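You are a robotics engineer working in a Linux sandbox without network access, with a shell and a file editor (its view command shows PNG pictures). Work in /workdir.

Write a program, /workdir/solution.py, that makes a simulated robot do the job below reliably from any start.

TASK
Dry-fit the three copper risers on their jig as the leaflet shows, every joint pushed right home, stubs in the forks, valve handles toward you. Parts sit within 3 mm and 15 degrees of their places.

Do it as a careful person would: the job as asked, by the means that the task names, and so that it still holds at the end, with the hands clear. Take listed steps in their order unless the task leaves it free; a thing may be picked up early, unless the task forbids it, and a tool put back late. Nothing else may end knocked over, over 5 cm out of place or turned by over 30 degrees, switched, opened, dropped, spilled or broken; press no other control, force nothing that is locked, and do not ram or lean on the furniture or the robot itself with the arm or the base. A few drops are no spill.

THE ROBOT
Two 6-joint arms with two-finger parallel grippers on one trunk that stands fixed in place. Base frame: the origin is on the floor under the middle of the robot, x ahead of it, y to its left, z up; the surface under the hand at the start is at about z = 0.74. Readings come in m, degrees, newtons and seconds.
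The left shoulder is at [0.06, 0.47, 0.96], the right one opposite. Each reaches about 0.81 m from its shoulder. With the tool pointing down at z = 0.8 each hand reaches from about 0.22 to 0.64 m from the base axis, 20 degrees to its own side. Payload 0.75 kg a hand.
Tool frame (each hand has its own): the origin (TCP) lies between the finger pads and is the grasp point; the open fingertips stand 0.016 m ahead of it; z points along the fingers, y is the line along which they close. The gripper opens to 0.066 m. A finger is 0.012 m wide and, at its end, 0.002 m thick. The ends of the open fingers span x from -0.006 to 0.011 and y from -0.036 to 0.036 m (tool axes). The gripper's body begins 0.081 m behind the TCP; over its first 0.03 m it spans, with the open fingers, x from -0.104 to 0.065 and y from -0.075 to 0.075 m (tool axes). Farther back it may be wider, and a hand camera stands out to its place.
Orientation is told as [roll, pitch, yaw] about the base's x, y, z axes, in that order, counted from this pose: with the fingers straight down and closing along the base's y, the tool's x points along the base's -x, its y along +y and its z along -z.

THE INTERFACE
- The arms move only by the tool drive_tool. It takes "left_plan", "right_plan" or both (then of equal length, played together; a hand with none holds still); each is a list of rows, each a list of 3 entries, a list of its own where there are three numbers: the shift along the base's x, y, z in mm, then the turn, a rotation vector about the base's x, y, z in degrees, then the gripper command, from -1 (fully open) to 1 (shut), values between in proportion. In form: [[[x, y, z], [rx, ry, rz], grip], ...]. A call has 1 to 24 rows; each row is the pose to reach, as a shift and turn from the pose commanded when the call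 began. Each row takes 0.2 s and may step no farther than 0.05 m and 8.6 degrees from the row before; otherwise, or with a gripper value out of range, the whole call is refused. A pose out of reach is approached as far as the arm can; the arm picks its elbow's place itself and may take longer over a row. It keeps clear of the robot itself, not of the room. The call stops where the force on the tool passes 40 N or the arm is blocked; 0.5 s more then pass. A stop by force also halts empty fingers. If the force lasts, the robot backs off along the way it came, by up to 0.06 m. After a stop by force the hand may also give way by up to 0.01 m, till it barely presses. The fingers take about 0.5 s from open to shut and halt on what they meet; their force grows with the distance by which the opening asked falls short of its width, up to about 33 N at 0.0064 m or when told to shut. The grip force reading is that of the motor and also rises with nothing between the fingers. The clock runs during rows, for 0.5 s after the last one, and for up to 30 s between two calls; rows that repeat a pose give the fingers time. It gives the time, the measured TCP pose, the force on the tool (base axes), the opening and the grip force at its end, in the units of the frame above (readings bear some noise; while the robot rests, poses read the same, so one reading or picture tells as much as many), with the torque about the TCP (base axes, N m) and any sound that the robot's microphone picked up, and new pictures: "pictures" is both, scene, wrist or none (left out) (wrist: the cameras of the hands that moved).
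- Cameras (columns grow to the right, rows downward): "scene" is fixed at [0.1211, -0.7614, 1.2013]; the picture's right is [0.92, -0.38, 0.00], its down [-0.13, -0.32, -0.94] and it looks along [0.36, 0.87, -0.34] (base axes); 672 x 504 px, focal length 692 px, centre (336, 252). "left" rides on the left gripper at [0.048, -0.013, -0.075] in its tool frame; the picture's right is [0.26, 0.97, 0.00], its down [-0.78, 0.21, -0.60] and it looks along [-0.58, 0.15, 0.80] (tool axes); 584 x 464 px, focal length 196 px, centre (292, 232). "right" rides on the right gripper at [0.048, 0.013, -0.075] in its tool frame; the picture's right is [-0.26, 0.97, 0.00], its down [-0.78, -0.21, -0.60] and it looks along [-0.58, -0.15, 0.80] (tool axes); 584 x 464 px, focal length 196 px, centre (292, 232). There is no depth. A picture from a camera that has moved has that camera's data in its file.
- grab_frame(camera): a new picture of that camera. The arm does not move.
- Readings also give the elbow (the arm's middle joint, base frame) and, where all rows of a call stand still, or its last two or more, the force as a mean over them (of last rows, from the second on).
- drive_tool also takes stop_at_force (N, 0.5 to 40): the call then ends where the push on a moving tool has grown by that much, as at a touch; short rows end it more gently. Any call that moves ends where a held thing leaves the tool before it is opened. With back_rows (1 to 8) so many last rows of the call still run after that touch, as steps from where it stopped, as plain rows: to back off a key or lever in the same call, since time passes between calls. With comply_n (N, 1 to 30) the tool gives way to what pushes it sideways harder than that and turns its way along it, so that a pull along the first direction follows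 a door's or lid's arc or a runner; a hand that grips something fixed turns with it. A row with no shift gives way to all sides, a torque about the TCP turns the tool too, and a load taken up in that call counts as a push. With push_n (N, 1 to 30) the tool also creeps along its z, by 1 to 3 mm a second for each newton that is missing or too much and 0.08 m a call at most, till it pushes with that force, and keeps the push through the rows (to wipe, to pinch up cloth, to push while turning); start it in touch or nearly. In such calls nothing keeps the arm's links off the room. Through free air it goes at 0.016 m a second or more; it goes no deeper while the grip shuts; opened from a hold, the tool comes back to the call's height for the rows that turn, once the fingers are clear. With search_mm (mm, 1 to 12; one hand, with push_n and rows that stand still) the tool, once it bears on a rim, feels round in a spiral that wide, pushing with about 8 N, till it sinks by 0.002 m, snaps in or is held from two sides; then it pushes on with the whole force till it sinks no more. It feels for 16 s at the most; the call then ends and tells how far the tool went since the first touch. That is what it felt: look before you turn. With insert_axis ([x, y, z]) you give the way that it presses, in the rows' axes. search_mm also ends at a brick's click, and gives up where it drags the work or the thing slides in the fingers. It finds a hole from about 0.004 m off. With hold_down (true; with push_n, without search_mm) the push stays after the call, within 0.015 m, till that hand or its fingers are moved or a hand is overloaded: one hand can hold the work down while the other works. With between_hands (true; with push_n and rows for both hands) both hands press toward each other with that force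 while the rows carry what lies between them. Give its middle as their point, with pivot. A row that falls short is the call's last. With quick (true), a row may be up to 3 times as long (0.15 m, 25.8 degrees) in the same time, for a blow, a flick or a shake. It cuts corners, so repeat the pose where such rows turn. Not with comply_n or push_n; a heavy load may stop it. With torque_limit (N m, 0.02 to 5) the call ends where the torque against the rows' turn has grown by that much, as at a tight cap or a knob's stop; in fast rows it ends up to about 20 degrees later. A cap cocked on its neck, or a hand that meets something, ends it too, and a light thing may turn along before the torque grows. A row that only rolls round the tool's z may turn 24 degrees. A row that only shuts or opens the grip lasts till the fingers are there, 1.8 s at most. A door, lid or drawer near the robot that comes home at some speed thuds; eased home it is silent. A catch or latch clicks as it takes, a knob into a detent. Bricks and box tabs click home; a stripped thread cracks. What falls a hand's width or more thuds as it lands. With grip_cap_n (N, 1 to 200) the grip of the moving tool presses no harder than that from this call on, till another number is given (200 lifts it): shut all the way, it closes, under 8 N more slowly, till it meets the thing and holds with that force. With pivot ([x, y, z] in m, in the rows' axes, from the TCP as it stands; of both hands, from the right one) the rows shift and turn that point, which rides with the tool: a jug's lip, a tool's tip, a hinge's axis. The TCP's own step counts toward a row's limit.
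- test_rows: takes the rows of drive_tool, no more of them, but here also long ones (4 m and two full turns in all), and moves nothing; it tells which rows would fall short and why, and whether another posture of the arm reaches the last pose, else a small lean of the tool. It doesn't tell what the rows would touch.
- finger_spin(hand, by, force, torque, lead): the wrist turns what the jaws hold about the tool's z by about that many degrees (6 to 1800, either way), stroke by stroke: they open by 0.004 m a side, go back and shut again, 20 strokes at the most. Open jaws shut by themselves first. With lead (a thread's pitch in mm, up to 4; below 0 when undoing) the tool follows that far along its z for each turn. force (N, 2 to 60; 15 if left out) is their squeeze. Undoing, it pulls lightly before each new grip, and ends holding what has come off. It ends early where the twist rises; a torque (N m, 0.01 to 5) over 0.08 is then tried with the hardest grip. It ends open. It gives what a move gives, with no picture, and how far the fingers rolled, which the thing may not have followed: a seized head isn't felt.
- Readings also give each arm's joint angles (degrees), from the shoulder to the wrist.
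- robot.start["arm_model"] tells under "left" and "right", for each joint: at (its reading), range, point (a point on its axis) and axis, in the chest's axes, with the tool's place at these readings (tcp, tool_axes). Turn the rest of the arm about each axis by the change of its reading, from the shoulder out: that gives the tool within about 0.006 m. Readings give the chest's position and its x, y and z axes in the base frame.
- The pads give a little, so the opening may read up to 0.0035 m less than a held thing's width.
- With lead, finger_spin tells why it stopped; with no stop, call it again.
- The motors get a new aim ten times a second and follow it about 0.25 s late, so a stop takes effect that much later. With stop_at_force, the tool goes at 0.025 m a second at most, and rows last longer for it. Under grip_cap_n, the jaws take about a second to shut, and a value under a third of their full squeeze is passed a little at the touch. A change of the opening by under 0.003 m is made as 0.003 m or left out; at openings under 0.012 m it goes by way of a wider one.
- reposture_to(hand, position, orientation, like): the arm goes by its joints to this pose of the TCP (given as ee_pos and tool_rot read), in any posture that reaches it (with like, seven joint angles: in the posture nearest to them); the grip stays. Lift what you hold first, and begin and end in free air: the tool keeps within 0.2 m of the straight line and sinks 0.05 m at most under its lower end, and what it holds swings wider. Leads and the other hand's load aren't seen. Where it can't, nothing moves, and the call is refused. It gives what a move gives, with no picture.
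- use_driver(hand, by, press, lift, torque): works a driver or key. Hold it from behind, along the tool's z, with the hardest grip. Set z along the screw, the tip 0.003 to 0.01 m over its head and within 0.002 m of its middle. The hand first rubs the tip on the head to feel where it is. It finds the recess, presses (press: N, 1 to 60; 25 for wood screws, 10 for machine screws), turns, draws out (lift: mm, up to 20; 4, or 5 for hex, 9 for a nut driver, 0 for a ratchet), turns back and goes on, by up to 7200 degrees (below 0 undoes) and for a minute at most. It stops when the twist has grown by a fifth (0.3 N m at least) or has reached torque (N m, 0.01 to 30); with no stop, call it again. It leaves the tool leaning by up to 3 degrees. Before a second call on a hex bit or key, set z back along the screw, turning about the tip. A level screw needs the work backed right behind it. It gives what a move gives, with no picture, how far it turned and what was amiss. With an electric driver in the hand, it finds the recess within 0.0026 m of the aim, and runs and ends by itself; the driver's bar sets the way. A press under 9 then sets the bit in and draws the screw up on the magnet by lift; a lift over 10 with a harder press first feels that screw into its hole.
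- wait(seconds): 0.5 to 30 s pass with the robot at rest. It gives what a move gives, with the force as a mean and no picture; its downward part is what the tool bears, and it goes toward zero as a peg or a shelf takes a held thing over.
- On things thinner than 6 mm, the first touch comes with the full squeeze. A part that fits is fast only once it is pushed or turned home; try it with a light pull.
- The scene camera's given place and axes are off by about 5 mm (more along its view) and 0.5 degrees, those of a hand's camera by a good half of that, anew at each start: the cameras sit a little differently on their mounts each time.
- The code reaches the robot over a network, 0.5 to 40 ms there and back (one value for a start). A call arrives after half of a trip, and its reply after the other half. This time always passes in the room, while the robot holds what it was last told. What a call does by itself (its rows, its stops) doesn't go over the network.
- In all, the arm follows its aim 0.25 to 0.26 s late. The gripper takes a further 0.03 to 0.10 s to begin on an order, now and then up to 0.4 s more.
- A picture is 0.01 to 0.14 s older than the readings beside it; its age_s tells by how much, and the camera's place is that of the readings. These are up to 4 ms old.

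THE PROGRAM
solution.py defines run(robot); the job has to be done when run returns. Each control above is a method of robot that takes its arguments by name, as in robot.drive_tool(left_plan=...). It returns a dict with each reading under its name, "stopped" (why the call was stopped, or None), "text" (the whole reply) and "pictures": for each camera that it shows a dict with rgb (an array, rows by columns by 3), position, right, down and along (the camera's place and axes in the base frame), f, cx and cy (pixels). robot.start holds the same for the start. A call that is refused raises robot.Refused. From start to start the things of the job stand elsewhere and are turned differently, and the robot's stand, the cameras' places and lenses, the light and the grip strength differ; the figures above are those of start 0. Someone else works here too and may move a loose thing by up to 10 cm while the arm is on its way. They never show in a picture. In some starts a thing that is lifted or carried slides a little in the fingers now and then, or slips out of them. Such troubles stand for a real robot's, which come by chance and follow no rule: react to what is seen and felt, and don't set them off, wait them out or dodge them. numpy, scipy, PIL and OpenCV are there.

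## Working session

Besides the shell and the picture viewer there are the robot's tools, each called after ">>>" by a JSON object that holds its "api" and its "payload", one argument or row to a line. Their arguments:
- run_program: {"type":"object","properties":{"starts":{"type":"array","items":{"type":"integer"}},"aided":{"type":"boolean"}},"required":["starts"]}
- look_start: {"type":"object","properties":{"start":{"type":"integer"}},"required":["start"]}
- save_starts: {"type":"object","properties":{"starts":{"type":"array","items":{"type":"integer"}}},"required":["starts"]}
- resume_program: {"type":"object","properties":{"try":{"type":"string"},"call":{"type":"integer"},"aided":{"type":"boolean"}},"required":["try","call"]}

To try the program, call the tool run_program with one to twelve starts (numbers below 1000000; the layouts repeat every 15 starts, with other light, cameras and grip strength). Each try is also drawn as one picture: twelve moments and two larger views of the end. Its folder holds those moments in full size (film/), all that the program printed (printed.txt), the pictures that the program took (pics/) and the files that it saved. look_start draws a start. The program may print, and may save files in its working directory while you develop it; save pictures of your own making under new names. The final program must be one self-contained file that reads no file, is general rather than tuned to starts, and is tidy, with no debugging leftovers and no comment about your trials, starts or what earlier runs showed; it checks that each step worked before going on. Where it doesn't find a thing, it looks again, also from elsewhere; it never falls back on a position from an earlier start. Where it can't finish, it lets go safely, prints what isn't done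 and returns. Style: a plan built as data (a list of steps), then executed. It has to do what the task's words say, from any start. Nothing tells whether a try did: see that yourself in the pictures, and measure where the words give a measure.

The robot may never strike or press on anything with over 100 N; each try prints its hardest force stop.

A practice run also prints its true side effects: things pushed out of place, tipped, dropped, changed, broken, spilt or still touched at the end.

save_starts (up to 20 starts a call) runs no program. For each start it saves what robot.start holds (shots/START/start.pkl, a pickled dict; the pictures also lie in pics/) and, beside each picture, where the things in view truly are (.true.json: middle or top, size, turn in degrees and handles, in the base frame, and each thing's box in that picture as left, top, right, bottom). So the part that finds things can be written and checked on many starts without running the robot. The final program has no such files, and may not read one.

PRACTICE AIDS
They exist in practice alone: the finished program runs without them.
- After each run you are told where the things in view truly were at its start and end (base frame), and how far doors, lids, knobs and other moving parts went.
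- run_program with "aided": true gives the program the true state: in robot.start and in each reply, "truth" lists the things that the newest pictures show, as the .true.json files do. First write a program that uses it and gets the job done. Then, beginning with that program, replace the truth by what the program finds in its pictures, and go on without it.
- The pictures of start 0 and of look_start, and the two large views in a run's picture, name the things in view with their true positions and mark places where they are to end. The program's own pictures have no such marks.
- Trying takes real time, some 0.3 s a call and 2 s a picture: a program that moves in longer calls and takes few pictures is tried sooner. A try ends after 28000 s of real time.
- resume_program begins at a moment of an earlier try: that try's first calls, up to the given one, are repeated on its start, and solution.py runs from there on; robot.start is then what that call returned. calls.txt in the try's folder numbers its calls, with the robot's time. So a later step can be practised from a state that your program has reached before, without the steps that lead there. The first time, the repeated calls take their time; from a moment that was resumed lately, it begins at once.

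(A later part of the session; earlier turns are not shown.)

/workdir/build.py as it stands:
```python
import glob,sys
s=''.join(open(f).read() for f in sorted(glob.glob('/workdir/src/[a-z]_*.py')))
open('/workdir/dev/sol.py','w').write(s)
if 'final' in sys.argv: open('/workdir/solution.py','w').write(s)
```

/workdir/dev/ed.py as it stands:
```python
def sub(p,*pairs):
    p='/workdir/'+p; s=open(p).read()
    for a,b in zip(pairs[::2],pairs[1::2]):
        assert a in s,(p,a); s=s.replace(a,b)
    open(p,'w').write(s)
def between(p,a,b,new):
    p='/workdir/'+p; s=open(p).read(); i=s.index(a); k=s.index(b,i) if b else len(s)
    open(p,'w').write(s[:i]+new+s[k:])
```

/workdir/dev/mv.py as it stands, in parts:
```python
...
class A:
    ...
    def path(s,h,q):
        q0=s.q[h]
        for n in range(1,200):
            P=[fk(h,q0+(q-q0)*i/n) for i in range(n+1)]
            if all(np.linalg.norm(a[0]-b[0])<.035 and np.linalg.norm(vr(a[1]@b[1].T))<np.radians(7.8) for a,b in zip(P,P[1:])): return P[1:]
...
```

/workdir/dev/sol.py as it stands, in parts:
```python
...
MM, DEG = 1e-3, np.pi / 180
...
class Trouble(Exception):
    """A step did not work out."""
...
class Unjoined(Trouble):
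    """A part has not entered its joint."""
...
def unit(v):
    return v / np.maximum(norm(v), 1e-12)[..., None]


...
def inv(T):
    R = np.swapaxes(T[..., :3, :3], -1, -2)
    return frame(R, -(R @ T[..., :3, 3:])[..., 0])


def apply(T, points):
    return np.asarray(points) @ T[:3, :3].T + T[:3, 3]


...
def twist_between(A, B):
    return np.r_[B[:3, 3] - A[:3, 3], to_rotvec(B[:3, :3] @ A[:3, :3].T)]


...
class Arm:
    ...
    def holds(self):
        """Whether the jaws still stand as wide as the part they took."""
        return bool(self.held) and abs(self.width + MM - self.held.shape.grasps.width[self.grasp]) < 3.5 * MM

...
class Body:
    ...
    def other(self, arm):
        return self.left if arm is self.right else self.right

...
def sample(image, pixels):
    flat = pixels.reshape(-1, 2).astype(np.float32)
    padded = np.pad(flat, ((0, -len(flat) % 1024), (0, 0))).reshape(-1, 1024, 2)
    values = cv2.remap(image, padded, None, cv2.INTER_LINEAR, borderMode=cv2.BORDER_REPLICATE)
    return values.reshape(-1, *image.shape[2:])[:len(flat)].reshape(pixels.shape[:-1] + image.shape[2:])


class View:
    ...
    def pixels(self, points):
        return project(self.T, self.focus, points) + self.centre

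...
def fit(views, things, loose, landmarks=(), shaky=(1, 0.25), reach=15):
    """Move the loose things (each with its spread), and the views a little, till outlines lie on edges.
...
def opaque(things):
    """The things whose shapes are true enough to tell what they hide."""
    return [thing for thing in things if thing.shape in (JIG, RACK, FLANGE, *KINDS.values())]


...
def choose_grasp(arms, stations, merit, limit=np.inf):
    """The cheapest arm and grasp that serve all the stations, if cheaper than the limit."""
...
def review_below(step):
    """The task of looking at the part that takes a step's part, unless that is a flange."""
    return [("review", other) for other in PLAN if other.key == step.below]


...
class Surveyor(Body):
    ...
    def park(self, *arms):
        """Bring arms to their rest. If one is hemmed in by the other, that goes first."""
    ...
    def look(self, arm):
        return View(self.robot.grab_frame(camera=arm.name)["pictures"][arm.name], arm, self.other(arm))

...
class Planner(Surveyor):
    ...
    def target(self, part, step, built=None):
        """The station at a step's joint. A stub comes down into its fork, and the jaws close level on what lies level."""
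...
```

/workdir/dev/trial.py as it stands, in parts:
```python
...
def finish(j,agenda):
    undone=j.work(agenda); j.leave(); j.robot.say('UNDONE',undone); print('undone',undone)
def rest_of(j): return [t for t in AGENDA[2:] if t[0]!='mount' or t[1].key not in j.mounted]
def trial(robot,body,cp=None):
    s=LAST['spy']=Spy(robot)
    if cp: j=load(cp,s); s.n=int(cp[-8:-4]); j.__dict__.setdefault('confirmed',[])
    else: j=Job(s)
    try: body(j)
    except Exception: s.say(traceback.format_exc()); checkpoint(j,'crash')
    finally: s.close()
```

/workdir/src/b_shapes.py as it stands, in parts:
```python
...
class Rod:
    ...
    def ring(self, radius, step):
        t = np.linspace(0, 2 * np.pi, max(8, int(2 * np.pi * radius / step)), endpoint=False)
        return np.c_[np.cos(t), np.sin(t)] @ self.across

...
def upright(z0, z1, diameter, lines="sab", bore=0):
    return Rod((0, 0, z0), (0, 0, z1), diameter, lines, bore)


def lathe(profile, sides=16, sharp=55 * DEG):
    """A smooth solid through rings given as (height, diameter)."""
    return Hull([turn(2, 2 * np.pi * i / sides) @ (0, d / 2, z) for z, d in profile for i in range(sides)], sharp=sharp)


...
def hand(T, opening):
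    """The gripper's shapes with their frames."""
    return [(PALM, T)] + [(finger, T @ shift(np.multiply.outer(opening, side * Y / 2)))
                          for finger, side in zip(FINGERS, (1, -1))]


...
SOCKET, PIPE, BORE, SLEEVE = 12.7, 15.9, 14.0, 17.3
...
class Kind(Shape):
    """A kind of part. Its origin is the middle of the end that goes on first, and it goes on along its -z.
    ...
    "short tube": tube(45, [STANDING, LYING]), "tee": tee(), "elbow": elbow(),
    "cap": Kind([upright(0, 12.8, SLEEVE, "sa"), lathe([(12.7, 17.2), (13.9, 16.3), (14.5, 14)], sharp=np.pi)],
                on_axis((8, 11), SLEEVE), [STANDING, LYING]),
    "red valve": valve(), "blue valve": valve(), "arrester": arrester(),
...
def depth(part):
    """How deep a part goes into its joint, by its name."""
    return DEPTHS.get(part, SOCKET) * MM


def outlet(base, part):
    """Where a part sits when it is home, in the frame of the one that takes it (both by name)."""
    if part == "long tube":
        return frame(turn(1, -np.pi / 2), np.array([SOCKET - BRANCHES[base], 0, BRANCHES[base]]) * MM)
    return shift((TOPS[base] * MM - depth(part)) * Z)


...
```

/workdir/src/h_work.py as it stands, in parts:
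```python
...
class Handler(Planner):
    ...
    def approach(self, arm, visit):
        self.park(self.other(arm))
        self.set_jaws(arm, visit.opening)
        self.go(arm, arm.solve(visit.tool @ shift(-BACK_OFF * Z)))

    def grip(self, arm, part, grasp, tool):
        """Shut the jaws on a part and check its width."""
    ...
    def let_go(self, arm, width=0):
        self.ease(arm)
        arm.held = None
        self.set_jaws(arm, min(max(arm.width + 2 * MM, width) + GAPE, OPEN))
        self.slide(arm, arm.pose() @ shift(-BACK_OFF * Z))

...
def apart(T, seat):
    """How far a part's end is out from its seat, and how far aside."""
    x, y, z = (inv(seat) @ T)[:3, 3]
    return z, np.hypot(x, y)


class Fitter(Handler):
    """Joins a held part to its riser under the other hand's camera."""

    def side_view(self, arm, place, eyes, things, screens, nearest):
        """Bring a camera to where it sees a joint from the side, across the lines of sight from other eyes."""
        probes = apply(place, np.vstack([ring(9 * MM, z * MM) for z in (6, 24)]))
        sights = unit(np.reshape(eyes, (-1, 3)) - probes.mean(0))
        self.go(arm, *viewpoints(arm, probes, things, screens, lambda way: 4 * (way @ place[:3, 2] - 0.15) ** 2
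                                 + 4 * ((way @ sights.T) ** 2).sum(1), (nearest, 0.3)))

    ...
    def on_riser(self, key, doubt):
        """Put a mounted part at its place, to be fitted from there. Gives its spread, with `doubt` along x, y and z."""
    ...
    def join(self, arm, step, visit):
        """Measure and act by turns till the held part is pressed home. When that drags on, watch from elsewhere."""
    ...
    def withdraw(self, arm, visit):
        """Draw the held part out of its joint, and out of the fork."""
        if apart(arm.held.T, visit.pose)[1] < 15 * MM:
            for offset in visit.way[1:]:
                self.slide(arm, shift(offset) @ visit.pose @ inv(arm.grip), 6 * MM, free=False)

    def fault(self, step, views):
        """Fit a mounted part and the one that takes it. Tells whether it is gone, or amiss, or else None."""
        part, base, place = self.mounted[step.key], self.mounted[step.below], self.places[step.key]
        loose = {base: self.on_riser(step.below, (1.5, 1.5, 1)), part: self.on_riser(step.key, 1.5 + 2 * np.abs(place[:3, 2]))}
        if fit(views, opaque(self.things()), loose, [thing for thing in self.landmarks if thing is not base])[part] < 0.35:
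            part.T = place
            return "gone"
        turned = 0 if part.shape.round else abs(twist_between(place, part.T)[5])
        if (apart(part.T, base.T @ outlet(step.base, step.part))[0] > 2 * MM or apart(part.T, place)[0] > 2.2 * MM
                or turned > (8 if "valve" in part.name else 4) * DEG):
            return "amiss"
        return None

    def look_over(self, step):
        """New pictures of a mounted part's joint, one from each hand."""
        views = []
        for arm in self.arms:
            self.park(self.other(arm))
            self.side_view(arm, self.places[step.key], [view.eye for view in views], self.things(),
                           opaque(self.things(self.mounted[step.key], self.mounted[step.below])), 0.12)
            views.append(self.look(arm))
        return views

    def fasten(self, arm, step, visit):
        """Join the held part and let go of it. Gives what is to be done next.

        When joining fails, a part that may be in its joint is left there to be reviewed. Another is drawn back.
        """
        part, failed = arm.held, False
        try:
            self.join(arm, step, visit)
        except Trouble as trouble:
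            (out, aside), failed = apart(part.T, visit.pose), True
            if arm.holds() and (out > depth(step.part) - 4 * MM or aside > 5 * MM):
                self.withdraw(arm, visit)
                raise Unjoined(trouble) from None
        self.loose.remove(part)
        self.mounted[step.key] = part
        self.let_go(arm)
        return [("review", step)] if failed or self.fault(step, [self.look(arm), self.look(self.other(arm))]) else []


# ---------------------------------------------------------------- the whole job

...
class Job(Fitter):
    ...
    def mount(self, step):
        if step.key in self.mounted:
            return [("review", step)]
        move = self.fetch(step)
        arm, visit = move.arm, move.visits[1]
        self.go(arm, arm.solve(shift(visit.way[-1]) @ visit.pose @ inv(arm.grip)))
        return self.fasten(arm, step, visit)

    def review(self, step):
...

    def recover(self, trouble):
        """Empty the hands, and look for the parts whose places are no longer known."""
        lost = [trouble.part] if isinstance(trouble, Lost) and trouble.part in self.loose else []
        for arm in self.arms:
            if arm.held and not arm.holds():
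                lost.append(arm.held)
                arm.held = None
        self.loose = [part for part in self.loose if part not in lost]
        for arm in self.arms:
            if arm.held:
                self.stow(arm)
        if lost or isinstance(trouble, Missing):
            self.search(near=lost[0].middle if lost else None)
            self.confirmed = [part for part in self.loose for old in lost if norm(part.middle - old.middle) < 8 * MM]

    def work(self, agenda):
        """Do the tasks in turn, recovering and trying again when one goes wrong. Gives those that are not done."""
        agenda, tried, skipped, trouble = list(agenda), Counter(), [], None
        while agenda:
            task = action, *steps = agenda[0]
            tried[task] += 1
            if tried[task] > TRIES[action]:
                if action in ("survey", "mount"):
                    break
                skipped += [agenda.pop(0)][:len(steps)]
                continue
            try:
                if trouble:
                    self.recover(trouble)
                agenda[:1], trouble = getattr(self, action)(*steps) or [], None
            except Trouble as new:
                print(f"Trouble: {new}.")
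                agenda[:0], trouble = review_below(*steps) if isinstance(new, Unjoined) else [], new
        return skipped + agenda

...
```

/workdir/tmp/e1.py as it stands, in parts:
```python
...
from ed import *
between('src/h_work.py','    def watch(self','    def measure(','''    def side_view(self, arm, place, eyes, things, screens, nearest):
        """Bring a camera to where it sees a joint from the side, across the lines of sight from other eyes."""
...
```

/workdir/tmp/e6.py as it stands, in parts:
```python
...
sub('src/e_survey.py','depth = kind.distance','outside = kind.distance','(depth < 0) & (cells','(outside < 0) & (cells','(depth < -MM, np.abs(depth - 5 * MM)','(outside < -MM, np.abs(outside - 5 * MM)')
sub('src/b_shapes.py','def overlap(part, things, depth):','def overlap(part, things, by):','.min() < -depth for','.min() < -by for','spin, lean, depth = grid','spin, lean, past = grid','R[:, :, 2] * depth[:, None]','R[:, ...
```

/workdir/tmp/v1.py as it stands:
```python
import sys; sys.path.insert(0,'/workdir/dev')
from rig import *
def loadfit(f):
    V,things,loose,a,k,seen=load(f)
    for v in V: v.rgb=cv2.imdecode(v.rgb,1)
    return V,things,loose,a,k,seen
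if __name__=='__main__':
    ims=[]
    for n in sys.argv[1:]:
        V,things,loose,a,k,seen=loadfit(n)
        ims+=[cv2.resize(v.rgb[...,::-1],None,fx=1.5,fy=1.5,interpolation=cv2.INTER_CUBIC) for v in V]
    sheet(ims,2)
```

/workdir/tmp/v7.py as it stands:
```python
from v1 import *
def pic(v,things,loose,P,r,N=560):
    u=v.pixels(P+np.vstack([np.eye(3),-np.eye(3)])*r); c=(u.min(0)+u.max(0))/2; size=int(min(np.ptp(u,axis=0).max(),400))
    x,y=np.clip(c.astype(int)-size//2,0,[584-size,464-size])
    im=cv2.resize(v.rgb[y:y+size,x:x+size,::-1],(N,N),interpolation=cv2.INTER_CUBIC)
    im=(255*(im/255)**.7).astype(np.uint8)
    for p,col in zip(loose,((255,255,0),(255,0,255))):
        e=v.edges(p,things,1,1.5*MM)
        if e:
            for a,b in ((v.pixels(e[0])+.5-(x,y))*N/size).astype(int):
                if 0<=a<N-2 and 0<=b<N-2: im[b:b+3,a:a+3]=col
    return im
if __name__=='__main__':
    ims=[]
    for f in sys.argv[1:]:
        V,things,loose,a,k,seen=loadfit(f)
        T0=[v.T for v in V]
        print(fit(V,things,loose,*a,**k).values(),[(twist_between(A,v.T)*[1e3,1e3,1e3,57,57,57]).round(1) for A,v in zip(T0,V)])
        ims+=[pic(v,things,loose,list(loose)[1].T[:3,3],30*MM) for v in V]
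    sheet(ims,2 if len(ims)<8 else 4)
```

View /workdir/tmp/m.png

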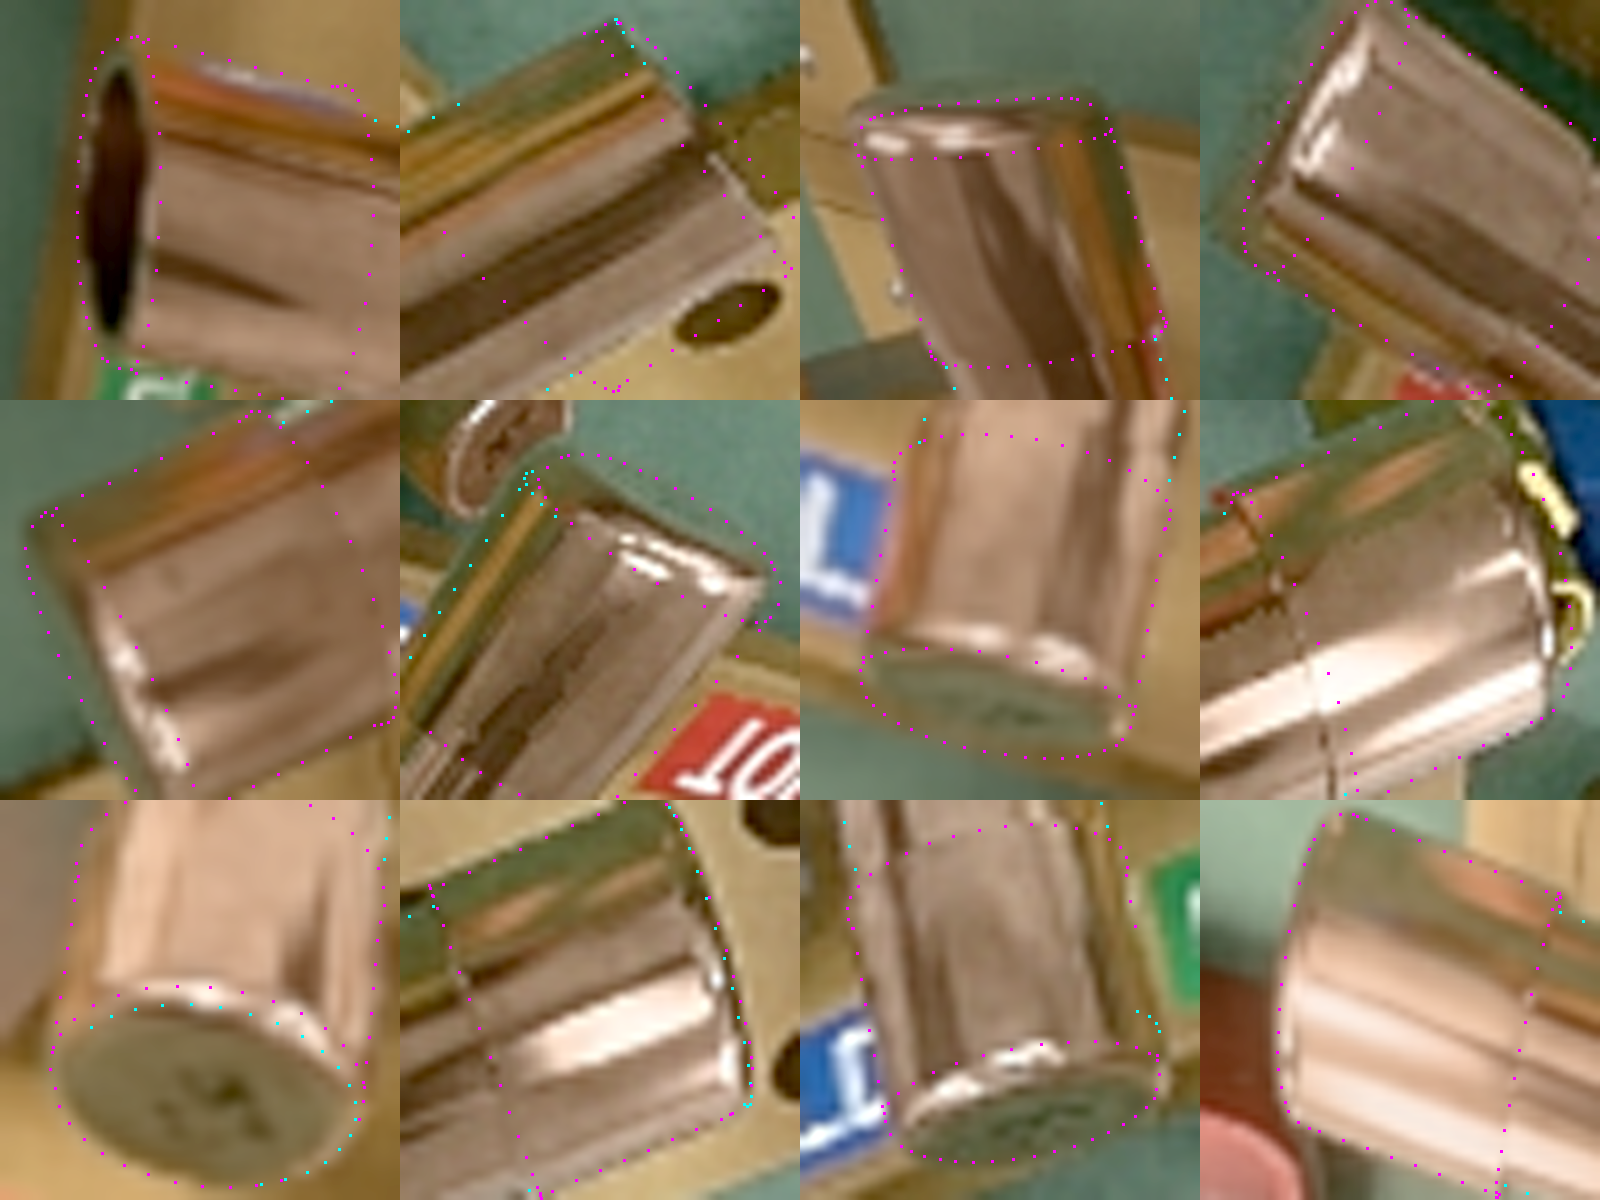

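```bash
cd /workdir; python3 - <<'E'
import sys; sys.path.insert(0,'dev')
from ed import *
sub('src/b_shapes.py','''"cap": Kind([upright(0, 12.8, SLEEVE, "sa"), lathe([(12.7, 17.2), (13.9, 16.3), (14.5, 14)], sharp=np.pi)],
               ''','''"cap": Kind([upright(0, 14.5, SLEEVE)],''','''def lathe(profile, sides=16, sharp=55 * DEG):''','''def lathe(profile, sides=16):''','for i in range(sides)], sharp=sharp)','for i in range(sides)], sharp=55 * DEG)')
sub('src/h_work.py','''class Fitter(Handler):''','''def shows_bore(view, T):
    """Whether a picture shows a stub's dark bore where a cap at T has its face."""
    face, side = (view.pixels(apply(T, ring(radius * MM, z * MM))) for radius, z in ((2, 14), (6, 4)))
    return (unit(view.eye - T[:3, 3]) @ T[:3, 2] > 0.25 and sample(view.unscreened, face).all()
            and sample(view.rgb, face).mean() < 0.22 * sample(view.rgb, side).mean())


class Fitter(Handler):''',
'''    def side_view(self, arm, place, eyes, things, screens, nearest):''','''    def side_view(self, arm, place, eyes, things, screens, nearest, slant=0.15):''',
'''4 * (way @ place[:3, 2] - 0.15) ** 2''','''4 * (way @ place[:3, 2] - slant) ** 2''')
between('src/h_work.py','    def fault(self','# ---------------------------------------------------------------- the whole job','''    def fault(self, step, views):
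        """Fit a mounted part and the one that takes it. Tells whether it is gone, or amiss, or else None."""
        part, base, place = self.mounted[step.key], self.mounted[step.below], self.places[step.key]
        loose = {base: self.on_riser(step.below, (1.5, 1.5, 1)), part: self.on_riser(step.key, 1.5 + np.abs(place[:3, 2]))}
        share = fit(views, opaque(self.things()), loose, [thing for thing in self.landmarks if thing is not base])[part]
        if step.part == "cap" and any(shows_bore(view, part.T) for view in views):
            return "gone"
        if share < (0.3 if step.part == "cap" else 0.45):
            part.T = place
            return "amiss"
        turned = 0 if part.shape.round else abs(twist_between(place, part.T)[5])
        if (apart(part.T, base.T @ outlet(step.base, step.part))[0] > 2 * MM or apart(part.T, place)[0] > 2.2 * MM
                or turned > (8 if "valve" in part.name else 4) * DEG):
            return "amiss"
        return None

    def look_over(self, step):
        """New pictures of a mounted part's joint, one from each hand."""
        views = []
        for arm in self.arms:
            self.park(self.other(arm))
            self.side_view(arm, self.places[step.key], [view.eye for view in views], self.things(),
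                           opaque(self.things(self.mounted[step.key], self.mounted[step.below])), 0.12,
                           0.6 if step.part == "cap" and not views else 0.15)
            views.append(self.look(arm))
        return views

    def fasten(self, arm, step, visit):
        """Join the held part and let go of it. Tells whether it is seen to sit right.

        When joining fails, a part that may be in its joint is left there. Another is drawn back.
        """
        part, joined = arm.held, True
        try:
            self.join(arm, step, visit)
        except Trouble as trouble:
            (out, aside), joined = apart(part.T, visit.pose), False
            if arm.holds() and (out > depth(step.part) - 4 * MM or aside > 5 * MM):
                self.withdraw(arm, visit)
                raise Unjoined(trouble) from None
        self.loose.remove(part)
        self.mounted[step.key] = part
        self.let_go(arm)
        return joined and not self.fault(step, [self.look(arm), self.look(self.other(arm))])


''')
between('src/h_work.py','        return self.fasten(arm, step, visit)\n','    def recover(','''        return [] if self.fasten(arm, step, visit) else [("review", step)]

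    def remount(self, step):
        self.mounted.pop(step.key, None)
        return review_below(step) + [("mount", step), ("review", step)]

    def review(self, step):
        """Look at a mounted part anew. A fault counts when two pairs of pictures show it."""
        faults = []
        while step.key in self.mounted and len(set(faults)) == len(faults):
            faults.append(self.fault(step, self.look_over(step)))
            if not faults[-1]:
                return []
        return [("refit", step)] if faults[-1:] == ["amiss"] else self.remount(step)

    def refit(self, step):
        """Take hold of a mounted part again and seat it."""
        if step.key not in self.mounted:
            return self.remount(step)
        part = self.mounted[step.key]
        move = choose_grasp(self.arms, [self.target(part, step)], part.shape.joining)
        if not move:
            raise Trouble(f"no hand can get at the {step}")
        arm, visit = move.arm, move.visits[0]
        self.approach(arm, visit)
        try:
            self.grip(arm, part, move.grasp, part.T @ inv(self.places[step.key]) @ visit.tool)
        except Lost:
            return self.remount(step)
        self.loose.append(self.mounted.pop(step.key))
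        self.fasten(arm, step, visit)
        return [("review", step)]

''')
sub('src/h_work.py','''                skipped += [agenda.pop(0)][:len(steps)]
''','''                del agenda[0]
                skipped += [task] if steps else []
''')
E
python3 build.py; grep -n '"cap": Kind' src/b_shapes.py; cat > tmp/f2.py <<'E'
from v7 import *
for f in ['runs/038_start0/fits/0596_fault.pkl','runs/038_start0/fits/0603_fault.pkl','runs/038_start0/fits/0612_fault.pkl']+[f'runs/034_start0/fits/{n}_gauge.pkl' for n in ('0455','0487','0520')]:
    V,things,loose,a,k,seen=loadfit(f); base,part=list(loose)[0],list(loose)[-1]; place=part.T
    r=fit(V,things,loose,*a); T=part.T
    for view in V:
        face, side = (view.pixels(apply(T, ring(radius * MM, z * MM))) for radius, z in ((2, 14), (6, 4)))
        print(f[-14:],round(unit(view.eye - T[:3, 3]) @ T[:3, 2],2),sample(view.rgb, face).mean().round(),sample(view.rgb, side).mean().round(),shows_bore(view,T))
E
OMP_NUM_THREADS=1 python3 tmp/f2.py
```

```text
345:    "cap": Kind([upright(0, 14.5, SLEEVE)], on_axis((8, 11), SLEEVE), [STANDING, LYING]),
0596_fault.pkl 0.35 7.0 68.0 True
0596_fault.pkl 0.16 45.0 72.0 False
0603_fault.pkl 0.25 114.0 52.0 False
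0603_fault.pkl 0.26 135.0 69.0 False
0612_fault.pkl 0.26 62.0 71.0 False
0612_fault.pkl 0.28 65.0 59.0 False
0455_gauge.pkl 0.38 61.0 94.0 False
0455_gauge.pkl -0.2 135.0 115.0 False
0487_gauge.pkl 0.63 55.0 156.0 False
0487_gauge.pkl -0.02 119.0 106.0 False
0520_gauge.pkl 0.41 53.0 85.0 False
0520_gauge.pkl -0.05 190.0 156.0 False
```

```bash
cd /workdir; cat > solution.py <<'E'
import sys; sys.path.insert(0,'/workdir/dev')
from trial import *
def body(j):
    finish(j,[("review",PLAN[9]),("review",PLAN[13])]+rest_of(j))
def run(robot): trial(robot,body,'/workdir/runs/034_start0/cp0590.pkl')
E
```

```text
(no output)
```

>>> {"api": "resume_program", "payload": {
  "try": "034_start0",
  "call": 590,
  "aided": true
}}

```text
start 0: the program ran to its end; ended at 2190 s after 404 calls; force stops 0; side effects: none; picture: runs/039_start0/film.png
truly, at the start (base frame, m): medium cut tube middle [0.408, 0.172, 0.778], turned 90.0 degrees; medium cut tube middle [0.456, 0.218, 0.778], turned 90.0 degrees; medium cut tube middle [0.504, 0.172, 0.778], turned 90.0 degrees; bright copper tee middle [0.299, 0.065, 0.749], turned -164.0 degrees; bright copper tee middle [0.309, -0.16, 0.749], turned -178.0 degrees; bright copper elbow middle [0.367, -0.015, 0.749], turned 149.0 degrees; long cut tube middle [0.613, -0.201, 0.748], turned 8.0 degrees; bright end cap middle [0.643, 0.16, 0.747], turned -131.0 degrees; long cut tube middle [0.432, -0.066, 0.748], turned -3.0 degrees; bright end cap middle [0.629, -0.126, 0.747], turned 5.0 degrees; long cut tube middle [0.39, -0.107, 0.748], turned -11.0 degrees; bright end cap middle [0.296, -0.031, 0.747], turned 83.0 degrees; short cut tube middle [0.465, 0.277, 0.762], turned -109.0 degrees; short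 cut tube middle [0.353, 0.333, 0.762], turned 53.0 degrees; red-handled ball valve middle [0.612, -0.007, 0.765], turned -178.0 degrees; water hammer arrester middle [0.512, 0.249, 0.78], turned -34.0 degrees
truly, at the end (base frame, m): medium cut tube middle [0.545, 0.0, 0.8], turned -41.0 degrees; medium cut tube middle [0.545, -0.08, 0.797], turned 90.0 degrees; medium cut tube middle [0.545, 0.08, 0.8], turned -3.0 degrees; bright copper tee middle [0.537, 0.08, 0.845], turned -90.0 degrees; bright copper tee middle [0.537, 0.0, 0.845], turned 90.0 degrees; bright copper elbow middle [0.536, -0.08, 0.836], turned 91.0 degrees; long cut tube middle [0.483, -0.08, 0.845], turned 88.0 degrees; bright end cap middle [0.444, 0.08, 0.845], turned 90.0 degrees; long cut tube middle [0.485, 0.0, 0.845], turned -114.0 degrees; bright end cap middle [0.44, -0.081, 0.844], turned 90.0 degrees; long cut tube middle [0.485, 0.08, 0.845], turned -91.0 degrees; bright end cap middle [0.444, 0.0, 0.845], turned -90.0 degrees; short cut tube middle [0.545, 0.0, 0.879], turned 140.0 degrees; short cut tube middle [0.545, 0.08, 0.879], turned -14.0 degrees; red-handled ball valve middle [0.534, 0.08, 0.914], turned -89.0 degrees; water hammer arrester middle [0.545, 0.08, 0.966], turned -159.0 degrees
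Trouble: no cap is to be found.
undone [('refit', Step(part='short tube', riser='hot', base='tee'))]
```

```bash
cd /workdir/runs/039_start0; cut -c1-200 exp.txt | grep -v '   hover\|   push' | head -150
```

```text
[595 15s]   fault gone 0.70 0.30 long[0.2 -1.1 -0.0|-0 -0 -0] cap[0.4 -0.6 -0.6|-0 2 1] rel 0.8 medi(545,0,801 t0 y-41) tee(537,0,845 t180 y90) long(485,-1,845 t90 y-27) shor(545,-1,880 t0 y140)
[604 40s]   fault gone 0.67 0.37 long[0.4 -0.1 0.6|0 -1 0] cap[0.9 -1.4 -0.2|-0 -2 -1] rel 0.5 medi(545,0,801 t0 y-41) tee(537,0,845 t180 y90) long(485,-1,845 t90 y-27) shor(545,-1,880 t0 y140)
[604 40s] == review cold cap -> ['review', 'mount', 'review'] clock 1275 cpu 2
[613 64s]   fault None 0.59 0.72 tee[0.4 -0.2 -0.2|1 0 1] long[-0.0 -0.5 -0.3|0 0 0] rel 0.4 medi(545,0,801 t0 y-41) tee(537,0,845 t180 y90) long(485,-1,845 t90 y-27) shor(545,-1,880 t0 y140)
[613 65s] == review cold long tube -> [] clock 1301 cpu 3
[613 65s] RECOVER no cap is to be found ['work', 'mount', 'fetch', 'next_move']
[637 125s] search done, missing [] ['arre[345, 257, 778]', 'blue[396, 115, 762]', 'arre[516, 253, 778]', 'red [310, 173, 762]', 'cap[456, -4, 745]']
[637 125s] == recovered, missing [] clock 1363 cpu 7
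[637 127s] take cap@[-94, -7] L c5.6 hold[0, 0, 11] d12 az-0/t50/r-0 > az-14/t41/r161
[641 137s]   sight True 0.69 [-0.3  0.5  0.3] [-0.  0. -0.] [455.3  -3.5 745.6] cap(452,-7,747 t0 y24)
[644 146s]   width 0.0164
[648 168s]   watch d109 axis99 own63
[650 170s]   meas [ 1.5 -0.9 29.2] tilt 2 0.69 0.70 bias [ 0.3 -0.1 -0.2] slip [-0.   0.4 -0. ] [-0. -2. -0.] long[0.1 -0.5 -0.4|-0 -1 -0] medi(545,0,801 t0 y-41) tee(537,0,845 t180 y90) long(485,-1,8
[654 177s]   meas [ 0.2 -0.  16.8] tilt 1 0.68 0.61 bias [ 0.5 -0.2 -0.1] slip [-0.2 -0.1 -0.1] [ 1. -1. -1.] long[0.0 -0.5 -0.5|-0 -1 -0] medi(545,0,801 t0 y-41) tee(537,0,845 t180 y90) long(485,-1,8
[657 182s]   meas [ 0.3 -0.3  7.6] tilt 1 0.71 0.57 bias [-0.   0.1  0. ] slip [-0.2  0.4 -0.5] [-1.  0.  1.] long[0.1 0.3 -0.5|-0 -1 -1] medi(545,0,801 t0 y-41) cap(437,1,844 t92 y-88) tee(537,0,845 
[662 199s]   meas [-0.1  0.  -1.2] tilt 1 0.70 0.53 bias [-0.   0.   0.1] slip [-0.1  0.2 -0.7] [-1.  1.  1.] long[0.4 -0.2 -0.6|0 -1 0] medi(546,0,801 t2 y-41) cap(446,0,844 t90 y-89) tee(539,0,845 t
[667 207s]   fault None 0.70 0.46 long[1.1 -0.1 -0.5|-0 -1 0] cap[2.3 -0.2 -0.9|-0 -1 -1] rel -0.2 medi(546,0,801 t1 y-41) cap(446,0,844 t91 y-88) tee(539,0,845 t179 y90) long(487,0,845 t89 y-26) shor
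[667 207s] == mount cold cap -> [] clock 1414 cpu 13
[676 235s]   fault None 0.60 0.44 long[0.3 0.3 0.0|0 -0 0] cap[1.6 0.0 -1.1|-0 -0 0] rel -0.2 medi(546,0,801 t1 y-41) cap(446,0,844 t91 y-88) tee(539,0,845 t179 y90) long(487,0,845 t89 y-26) shor(547,
[676 235s] == review cold cap -> [] clock 1438 cpu 13
[684 259s]   fault amiss 0.61 0.24 tee[0.2 0.1 -0.5|-1 0 -1] shor[0.0 0.0 0.0|0 0 0] rel 0.5 medi(545,80,801 t1 y-4) cap(442,80,844 t91 y90) tee(537,81,845 t1 y-90) long(483,81,845 t89 y23) shor(549,7
[692 280s]   fault amiss 0.62 0.35 tee[-0.2 1.0 -0.2|-1 0 -0] shor[0.0 0.0 0.0|0 0 0] rel 0.2 medi(545,80,801 t1 y-4) cap(442,80,844 t91 y90) tee(537,81,845 t1 y-90) long(483,81,845 t89 y23) shor(549,
[692 281s] == review hot short tube -> ['refit'] clock 1487 cpu 15
[700 311s]   watch d123 axis72 own102
[702 312s]   meas [ 0.2 -0.2  0.9] tilt 1 0.70 0.37 bias [ 0.2  0.  -0. ] slip [-0.1 -0.2  0.3] [0. 1. 0.] tee[-0.1 0.3 -0.2|0 1 -2] medi(545,80,800 t1 y-4) cap(441,81,844 t91 y89) tee(537,80,845 t1 y
[707 326s]   meas [ 1.2  0.1 -0.4] tilt 1 0.68 0.42 bias [0.3 0.  0.3] slip [-0.7  0.2  0.5] [-0.  1.  1.] tee[0.9 -0.1 0.4|-0 1 -2] medi(546,80,801 t1 y-3) cap(443,79,845 t91 y91) long(485,79,845 t89
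[712 334s]   fault amiss 0.61 0.26 tee[0.8 -0.4 -0.2|-1 2 -1] shor[0.0 0.0 0.0|0 0 0] rel 0.4 medi(545,80,801 t1 y-3) cap(443,79,844 t91 y90) tee(538,80,845 t1 y-88) long(484,79,845 t89 y68) shor(549,
[712 334s] == refit hot short tube -> ['review'] clock 1526 cpu 17
[721 353s]   fault amiss 0.65 0.24 tee[1.1 0.5 -0.2|0 0 -0] shor[0.0 0.0 0.0|0 0 0] rel 0.3 medi(545,80,801 t1 y-3) cap(443,79,844 t91 y90) tee(538,80,845 t1 y-88) long(484,79,845 t89 y68) shor(549,78
[729 377s]   fault amiss 0.56 0.32 tee[1.3 -0.5 -0.5|-0 0 3] shor[0.0 0.0 0.0|0 0 0] rel 0.5 medi(545,80,801 t1 y-3) cap(443,79,844 t91 y90) tee(538,80,845 t1 y-88) long(484,79,845 t89 y68) shor(549,7
[729 377s] == review hot short tube -> ['refit'] clock 1572 cpu 18
[737 409s]   watch d147 axis70 own92
[739 411s]   meas [-0.7  0.6 -0.6] tilt 1 0.77 0.33 bias [ 0.2 -0.2 -0.2] slip [ 0.1 -0.   0.3] [-0.  1.  1.] tee[0.6 -0.1 0.2|2 0 0] medi(545,80,800 t0 y-3) cap(443,79,844 t91 y90) long(484,79,845 t8
[744 427s]   meas [1.2 0.3 0.2] tilt 2 0.64 0.48 bias [0.4 0.  0.3] slip [-0.9  0.6  0.8] [-1.  1.  2.] tee[0.9 -0.5 0.2|0 1 -2] medi(546,80,801 t1 y-3) cap(444,79,844 t91 y90) long(485,79,845 t89 y12
[749 436s]   fault amiss 0.64 0.42 tee[1.6 -0.2 -0.2|2 1 1] shor[0.0 0.0 0.0|0 0 0] rel 0.3 medi(545,80,801 t1 y-3) cap(444,80,844 t91 y90) tee(538,80,845 t1 y-90) long(485,80,845 t89 y-17) shor(549,7
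[749 436s] == refit hot short tube -> ['review'] clock 1610 cpu 21
[757 457s]   fault amiss 0.56 0.34 tee[1.5 -0.0 -0.2|-0 -0 -0] shor[0.0 0.0 0.0|0 0 0] rel 0.2 medi(545,80,801 t1 y-3) cap(444,80,844 t91 y90) tee(538,80,845 t1 y-90) long(485,80,845 t89 y-17) shor(54
[765 479s]   fault amiss 0.49 0.29 tee[-0.2 -0.3 -0.3|1 1 2] shor[0.0 0.0 0.0|0 0 0] rel 0.5 medi(545,80,801 t1 y-3) cap(444,80,844 t91 y90) tee(538,80,845 t1 y-90) long(485,80,845 t89 y-17) shor(549,
[765 479s] == review hot short tube -> ['refit'] clock 1656 cpu 23
[765 481s] take blue valve@[-153, 112] L c4.0 hold[0, 0, 20] d2 az-16/t20/r-2 > az55/t20/r-0 STAGE[-170, 80, 7]
[770 495s]   sight True 0.72 [-0.2 -0.7  0.1] [ 0. -0. -1.] [396.  114.  762.5] 
[774 505s]   width 0.024
[780 521s]   set down
[780 521s] take blue valve@[-170, 80] L c3.8 hold[0, 0, 20] d2 az25/t50/r-0 > az-15/t50/r-0
[783 525s]   sight True 0.67 [ 1.5 -0.9  0.3] [-0.  0. -1.] [380.4  82.1 762.7] 
[787 533s]   width 0.024
[789 542s]   watch d97 axis82 own96
[791 543s]   meas [-3.4  0.5 24.4] tilt 1 0.68 0.75 bias [ 0.6  0.2 -0.1] slip [ 0.4  0.2 -0. ] [ 1. -0.  1.] shor[1.4 0.1 -0.5|0 1 -0] medi(546,0,801 t1 y-41) cap(446,0,844 t91 y-88) tee(539,0,845 t1
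[794 547s]   meas [ 0.6  0.1 13. ] tilt 0 0.57 0.74 bias [0.6 0.1 0.8] slip [ 0.7  0.1 -0.3] [ 1. -0.  1.] shor[0.9 -0.1 1.2|-0 -2 0] medi(546,0,801 t1 y-41) cap(446,0,844 t91 y-88) tee(539,0,845 t179
[797 551s]   meas [-1.4 -0.9 18.1] tilt 0 0.65 0.71 bias [0.7 0.1 0.5] slip [ 0.6  0.  -0.2] [ 1. -0.  1.] shor[1.2 0.2 -0.5|0 1 -0] medi(546,0,801 t1 y-41) cap(446,0,844 t91 y-88) tee(539,0,845 t179 
[802 559s]   meas [0.8 0.2 6.5] tilt 0 0.59 0.73 bias [-0.2  0.3 -0.1] slip [ 0.9 -0.  -0.5] [ 1. -0.  1.] shor[1.2 -0.4 0.1|-1 0 0] medi(546,0,801 t1 y-41) cap(446,0,844 t91 y-88) tee(539,0,845 t179 
[807 571s]   meas [1.2 0.1 0.5] tilt 1 0.36 0.74 bias [ 0.2  0.4 -0. ] slip [ 0.7  0.  -0.5] [1. 1. 1.] shor[1.4 -0.7 -0.5|0 2 -0] medi(546,0,801 t2 y-41) tee(539,-1,845 t178 y90) long(487,-1,845 t89 
[812 578s]   fault None 0.67 0.61 shor[-0.7 -0.2 -0.0|-0 -1 0] blue[-0.0 0.4 -0.6|-0 -1 0] rel -0.3 medi(545,0,800 t0 y-41) tee(537,0,845 t180 y90) long(485,0,845 t90 y-74) cap(444,0,845 t90 y-90) sho
[812 578s] == mount cold blue valve -> [] clock 1740 cpu 28
[812 580s] take red valve@[-239, 170] L c4.7 hold[0, 0, 20] d2 az-75/t30/r-0 > az-15/t30/r-0
[817 591s]   sight True 0.70 [-0.6  0.1  0.5] [ 0. -0.  1.] [309.  172.7 762.7] red (305,170,765 t0 y-149)
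[820 598s]   width 0.0236
[823 613s]   watch d149 axis72 own57
[825 614s]   meas None 0.25 0.74 bias [-0.3  0.8 -0.2] slip [ 0.5 -0.3 -1.6] [ 2. -1. -0.] shor[1.0 -1.2 -0.5|2 4 -0] medi(545,80,801 t1 y-3) cap(444,80,844 t91 y90) tee(538,80,845 t1 y-90) long(485,8
[827 616s]   meas [-2.7  2.7 28.3] tilt 2 0.35 0.77 bias [-0.2  0.8 -0.3] slip [ 0.4 -0.5 -1.6] [ 2. -1. -0.] shor[0.8 -1.5 -0.5|3 2 -0] medi(545,80,801 t1 y-3) cap(444,80,844 t91 y90) tee(538,80,845 
[834 636s]   meas [-0.3 -1.6 18.1] tilt 1 0.31 0.77 bias [-0.1  0.7 -0.2] slip [ 0.2 -0.6 -1.4] [ 3. -2. -0.] shor[1.3 -1.1 0.8|1 4 0] medi(545,80,800 t1 y-3) tee(536,80,845 t1 y-91) cap(443,80,845 t9
[847 670s]   meas [ 3.  -1.  13.9] tilt 2 0.44 0.77 bias [-0.   0.8 -0.4] slip [ 0.2 -0.5 -1.5] [ 3. -3. -0.] shor[0.6 0.1 -1.1|2 3 -0] medi(545,80,800 t1 y-3) cap(443,80,844 t91 y90) tee(539,80,845 t
[850 682s]   watch d153 axis105 own54
[852 684s]   meas [-0.7 -1.2 16.1] tilt 1 0.74 0.71 bias [ 0.1  0.7 -0.4] slip [ 0.2 -0.6 -1.6] [ 3. -3. -0.] shor[1.8 0.8 0.1|-0 1 -0] medi(546,80,801 t1 y-3) cap(443,80,844 t91 y90) tee(539,80,845 t
[856 690s]   meas [2.1 0.9 3. ] tilt 1 0.40 0.79 bias [-0.1  0.8 -0.5] slip [ 0.  -0.4 -1.4] [ 2. -3. -0.] shor[-0.8 0.5 -0.0|-1 1 0] medi(545,80,801 t1 y-3) cap(443,80,844 t91 y90) tee(538,80,845 t1 
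[861 705s]   meas [ 1.1 -0.4  0.3] tilt 1 0.58 0.75 bias [-0.1  1.  -0.5] slip [-0.  -0.4 -1.7] [ 2. -4. -0.] shor[1.9 -0.6 -0.0|-0 0 0] medi(546,80,801 t1 y-3) cap(444,80,844 t91 y89) tee(539,80,845 
[866 711s]   fault None 0.51 0.71 shor[1.7 -0.1 -0.0|-1 -0 -0] red [2.2 0.0 -0.3|-0 -1 0] rel -0.1 medi(546,80,801 t1 y-3) cap(444,80,844 t91 y89) tee(539,80,845 t1 y-90) long(485,80,845 t89 y16) shor
[866 711s] == mount hot red valve -> [] clock 1838 cpu 37
[866 712s] take arrester@[-204, 255] L c2.7 hold[0, 0, 33] d2 az70/t60/r-0 > az-24/t60/r-0
[872 752s]   sight True 0.60 [-0.4  1.1 -0.5] [ 0.  0. -0.] [344.9 258.3 777.8] arre(512,249,780 t0 y-34)
[875 757s]   width 0.0248
[877 768s]   watch d100 axis76 own82
[879 770s]   meas [ 2.1  0.  26.5] tilt 1 0.71 0.58 bias [-0.1  0.3  0.2] slip [ 0.  -0.4 -0. ] [ 1. -0. -0.] blue[-0.9 -0.1 -0.6|0 -2 1] medi(545,0,800 t0 y-41) tee(537,0,845 t180 y90) long(485,0,845
[882 774s]   meas [ 0.4 -0.8 15.7] tilt 0 0.70 0.60 bias [0.  0.4 0.2] slip [ 0.3 -0.4 -0.3] [ 0.  0. -0.] blue[-1.0 -0.0 -0.5|-0 -2 1] medi(545,0,800 t0 y-41) tee(537,0,845 t180 y90) long(485,0,845 t
[885 779s]   meas [-0.3  0.   6.6] tilt 1 0.74 0.59 bias [0.2 0.3 0.2] slip [ 0.1 -0.3 -0.3] [ 1.  0. -0.] blue[-0.5 -0.5 -0.6|0 -2 1] medi(545,0,800 t0 y-41) tee(537,0,845 t180 y90) long(485,0,845 t9
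[890 794s]   meas [-0.5 -0.   1.3] tilt 0 0.74 0.54 bias [0.2 0.4 0.1] slip [-0.1 -0.4 -0.5] [ 1.  1. -0.] blue[-0.6 -0.3 -0.8|-0 -1 1] medi(545,0,800 t0 y-41) tee(537,0,845 t180 y90) long(485,0,845 t
[895 800s]   fault None 0.70 0.52 blue[-0.5 -0.2 -0.8|0 -1 1] arre[-1.3 -0.2 0.2|-0 -0 -0] rel 0.8 medi(545,0,800 t0 y-41) tee(537,0,845 t180 y90) long(485,0,845 t90 y-114) cap(444,0,845 t90 y-90) sho
[895 801s] == mount cold arrester -> [] clock 1912 cpu 58
[895 801s] take arrester@[-33, 250] L c3.3 hold[0, 0, 42] d2 az70/t49/r-1 > az-54/t50/r-0
[899 821s]   sight True 0.51 [-0.7  0.  -1. ] [-0. -0.  0.] [515.  253.4 776.7] arre(512,249,780 t0 y-34)
[902 829s]   width 0.0252
[906 845s]   watch d121 axis81 own94
[908 847s]   meas [-1.2 -0.6 25.7] tilt 1 0.62 0.57 bias [ 0.1  0.3 -0.3] slip [-0.5  0.1  0.3] [ 0. -1. -0.] red [1.9 0.1 -0.2|-0 -1 0] medi(546,80,801 t1 y-3) cap(444,80,844 t91 y89) tee(539,80,845 
[912 853s]   meas [ 0.3  0.1 15.4] tilt 1 0.61 0.64 bias [-0.   0.5  0.3] slip [-0.9 -0.  -0.5] [ 0. -1.  0.] red [1.7 0.1 -0.1|0 -2 0] medi(546,80,801 t1 y-3) cap(444,80,844 t91 y89) tee(539,80,845 t
[915 859s]   meas [0.4 0.2 7.9] tilt 1 0.62 0.62 bias [-0.1  0.7  0.2] slip [-1.1 -0.1 -0.4] [ 0. -1.  0.] red [1.9 -0.3 -0.2|0 -1 0] medi(545,80,801 t1 y-3) cap(444,80,844 t91 y89) tee(539,80,845 t1 
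[920 872s]   meas [0.6 0.2 1.5] tilt 1 0.68 0.58 bias [-0.1  0.7  0.3] slip [-1.1  0.3 -0.4] [-0. -1.  0.] red [1.7 -0.5 -0.1|0 -0 1] medi(545,80,800 t1 y-3) tee(538,80,845 t1 y-90) cap(444,79,845 t90
[925 880s]   fault None 0.73 0.67 red [0.3 -0.1 -0.4|0 -1 0] arre[-0.5 0.3 0.2|-1 -1 -0] rel 0.5 medi(545,80,800 t0 y-3) tee(537,80,845 t0 y-90) cap(444,80,845 t90 y90) long(485,80,845 t90 y-91) shor(
[925 880s] == mount hot arrester -> [] clock 1973 cpu 69
[933 907s]   fault None 0.73 0.55 long[-0.1 -0.2 0.1|0 0 -0] cap[0.4 -0.3 -0.1|0 -1 0] rel 0.4 medi(545,0,800 t0 y-41) tee(537,0,845 t180 y90) long(485,0,845 t90 y-114) cap(444,0,845 t90 y-90) shor(54
[933 907s] == review cold cap -> [] clock 1999 cpu 73
[940 927s]   fault None 0.72 0.58 long[0.0 -0.2 -0.3|0 -0 0] cap[1.2 -0.1 -0.6|0 -0 -1] rel -0.2 medi(545,80,800 t0 y-3) tee(537,80,845 t0 y-90) cap(444,80,845 t90 y90) long(485,80,845 t90 y-91) shor(
[940 927s] == review hot cap -> [] clock 2021 cpu 73
[949 952s]   fault None 0.71 0.52 long[0.0 -1.0 -0.4|-0 -1 -0] cap[0.3 -0.7 -0.4|-0 -1 -3] rel 0.8 medi(545,-80,797 t1 y90) elbo(536,-80,836 t90 y91) cap(440,-81,844 t91 y90) long(483,-80,845 t89 y88)
[949 952s] == review return cap -> [] clock 2046 cpu 74
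[958 984s]   fault None 0.62 0.74 shor[0.1 -0.2 -0.0|-1 -1 -0] blue[-0.5 -0.3 -0.4|0 -2 1] rel -0.1 medi(545,0,800 t0 y-41) tee(537,0,845 t180 y90) long(485,0,845 t90 y-114) cap(444,0,845 t90 y-90) sh
[958 984s] == review cold blue valve -> [] clock 2076 cpu 79
[968 1006s]   fault None 0.71 0.59 shor[0.6 -0.3 -0.0|0 0 -0] red [0.4 -0.5 -0.6|0 -1 0] rel -0.5 medi(545,80,800 t0 y-3) tee(537,80,845 t0 y-90) cap(444,80,845 t90 y90) long(485,80,845 t90 y-91) shor
[968 1006s] == review hot red valve -> [] clock 2105 cpu 80
[977 1031s]   fault amiss 0.66 0.41 blue[-0.5 -0.1 -0.6|0 -1 1] arre[0.0 0.0 0.0|0 0 0] rel 0.4 medi(545,0,800 t0 y-41) tee(537,0,845 t180 y90) long(485,0,845 t90 y-114) cap(444,0,845 t90 y-90) shor(5
[985 1053s]   fault None 0.66 0.54 blue[-0.8 -0.2 -0.7|-0 -1 1] arre[-2.0 -0.0 0.1|1 -3 0] rel 0.8 medi(545,0,800 t0 y-41) tee(537,0,845 t180 y90) long(485,0,845 t90 y-114) cap(444,0,845 t90 y-90) sho
[985 1053s] == review cold arrester -> [] clock 2160 cpu 86
[992 1070s]   fault None 0.63 0.52 red [0.4 -0.8 -0.8|-0 -1 1] arre[-0.0 0.1 0.4|-0 -0 0] rel 1.0 medi(545,80,800 t0 y-3) tee(537,80,845 t0 y-90) cap(444,80,845 t90 y90) long(485,80,845 t90 y-91) shor
[992 1070s] == review hot arrester -> [] clock 2182 cpu 87
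[992 1070s] RECOVER None None
[992 1070s] == recovered, missing [] clock 2182 cpu 87
[994 1075s] UNDONE [('refit', Step(part='short tube', riser='hot', base='tee'))]
```

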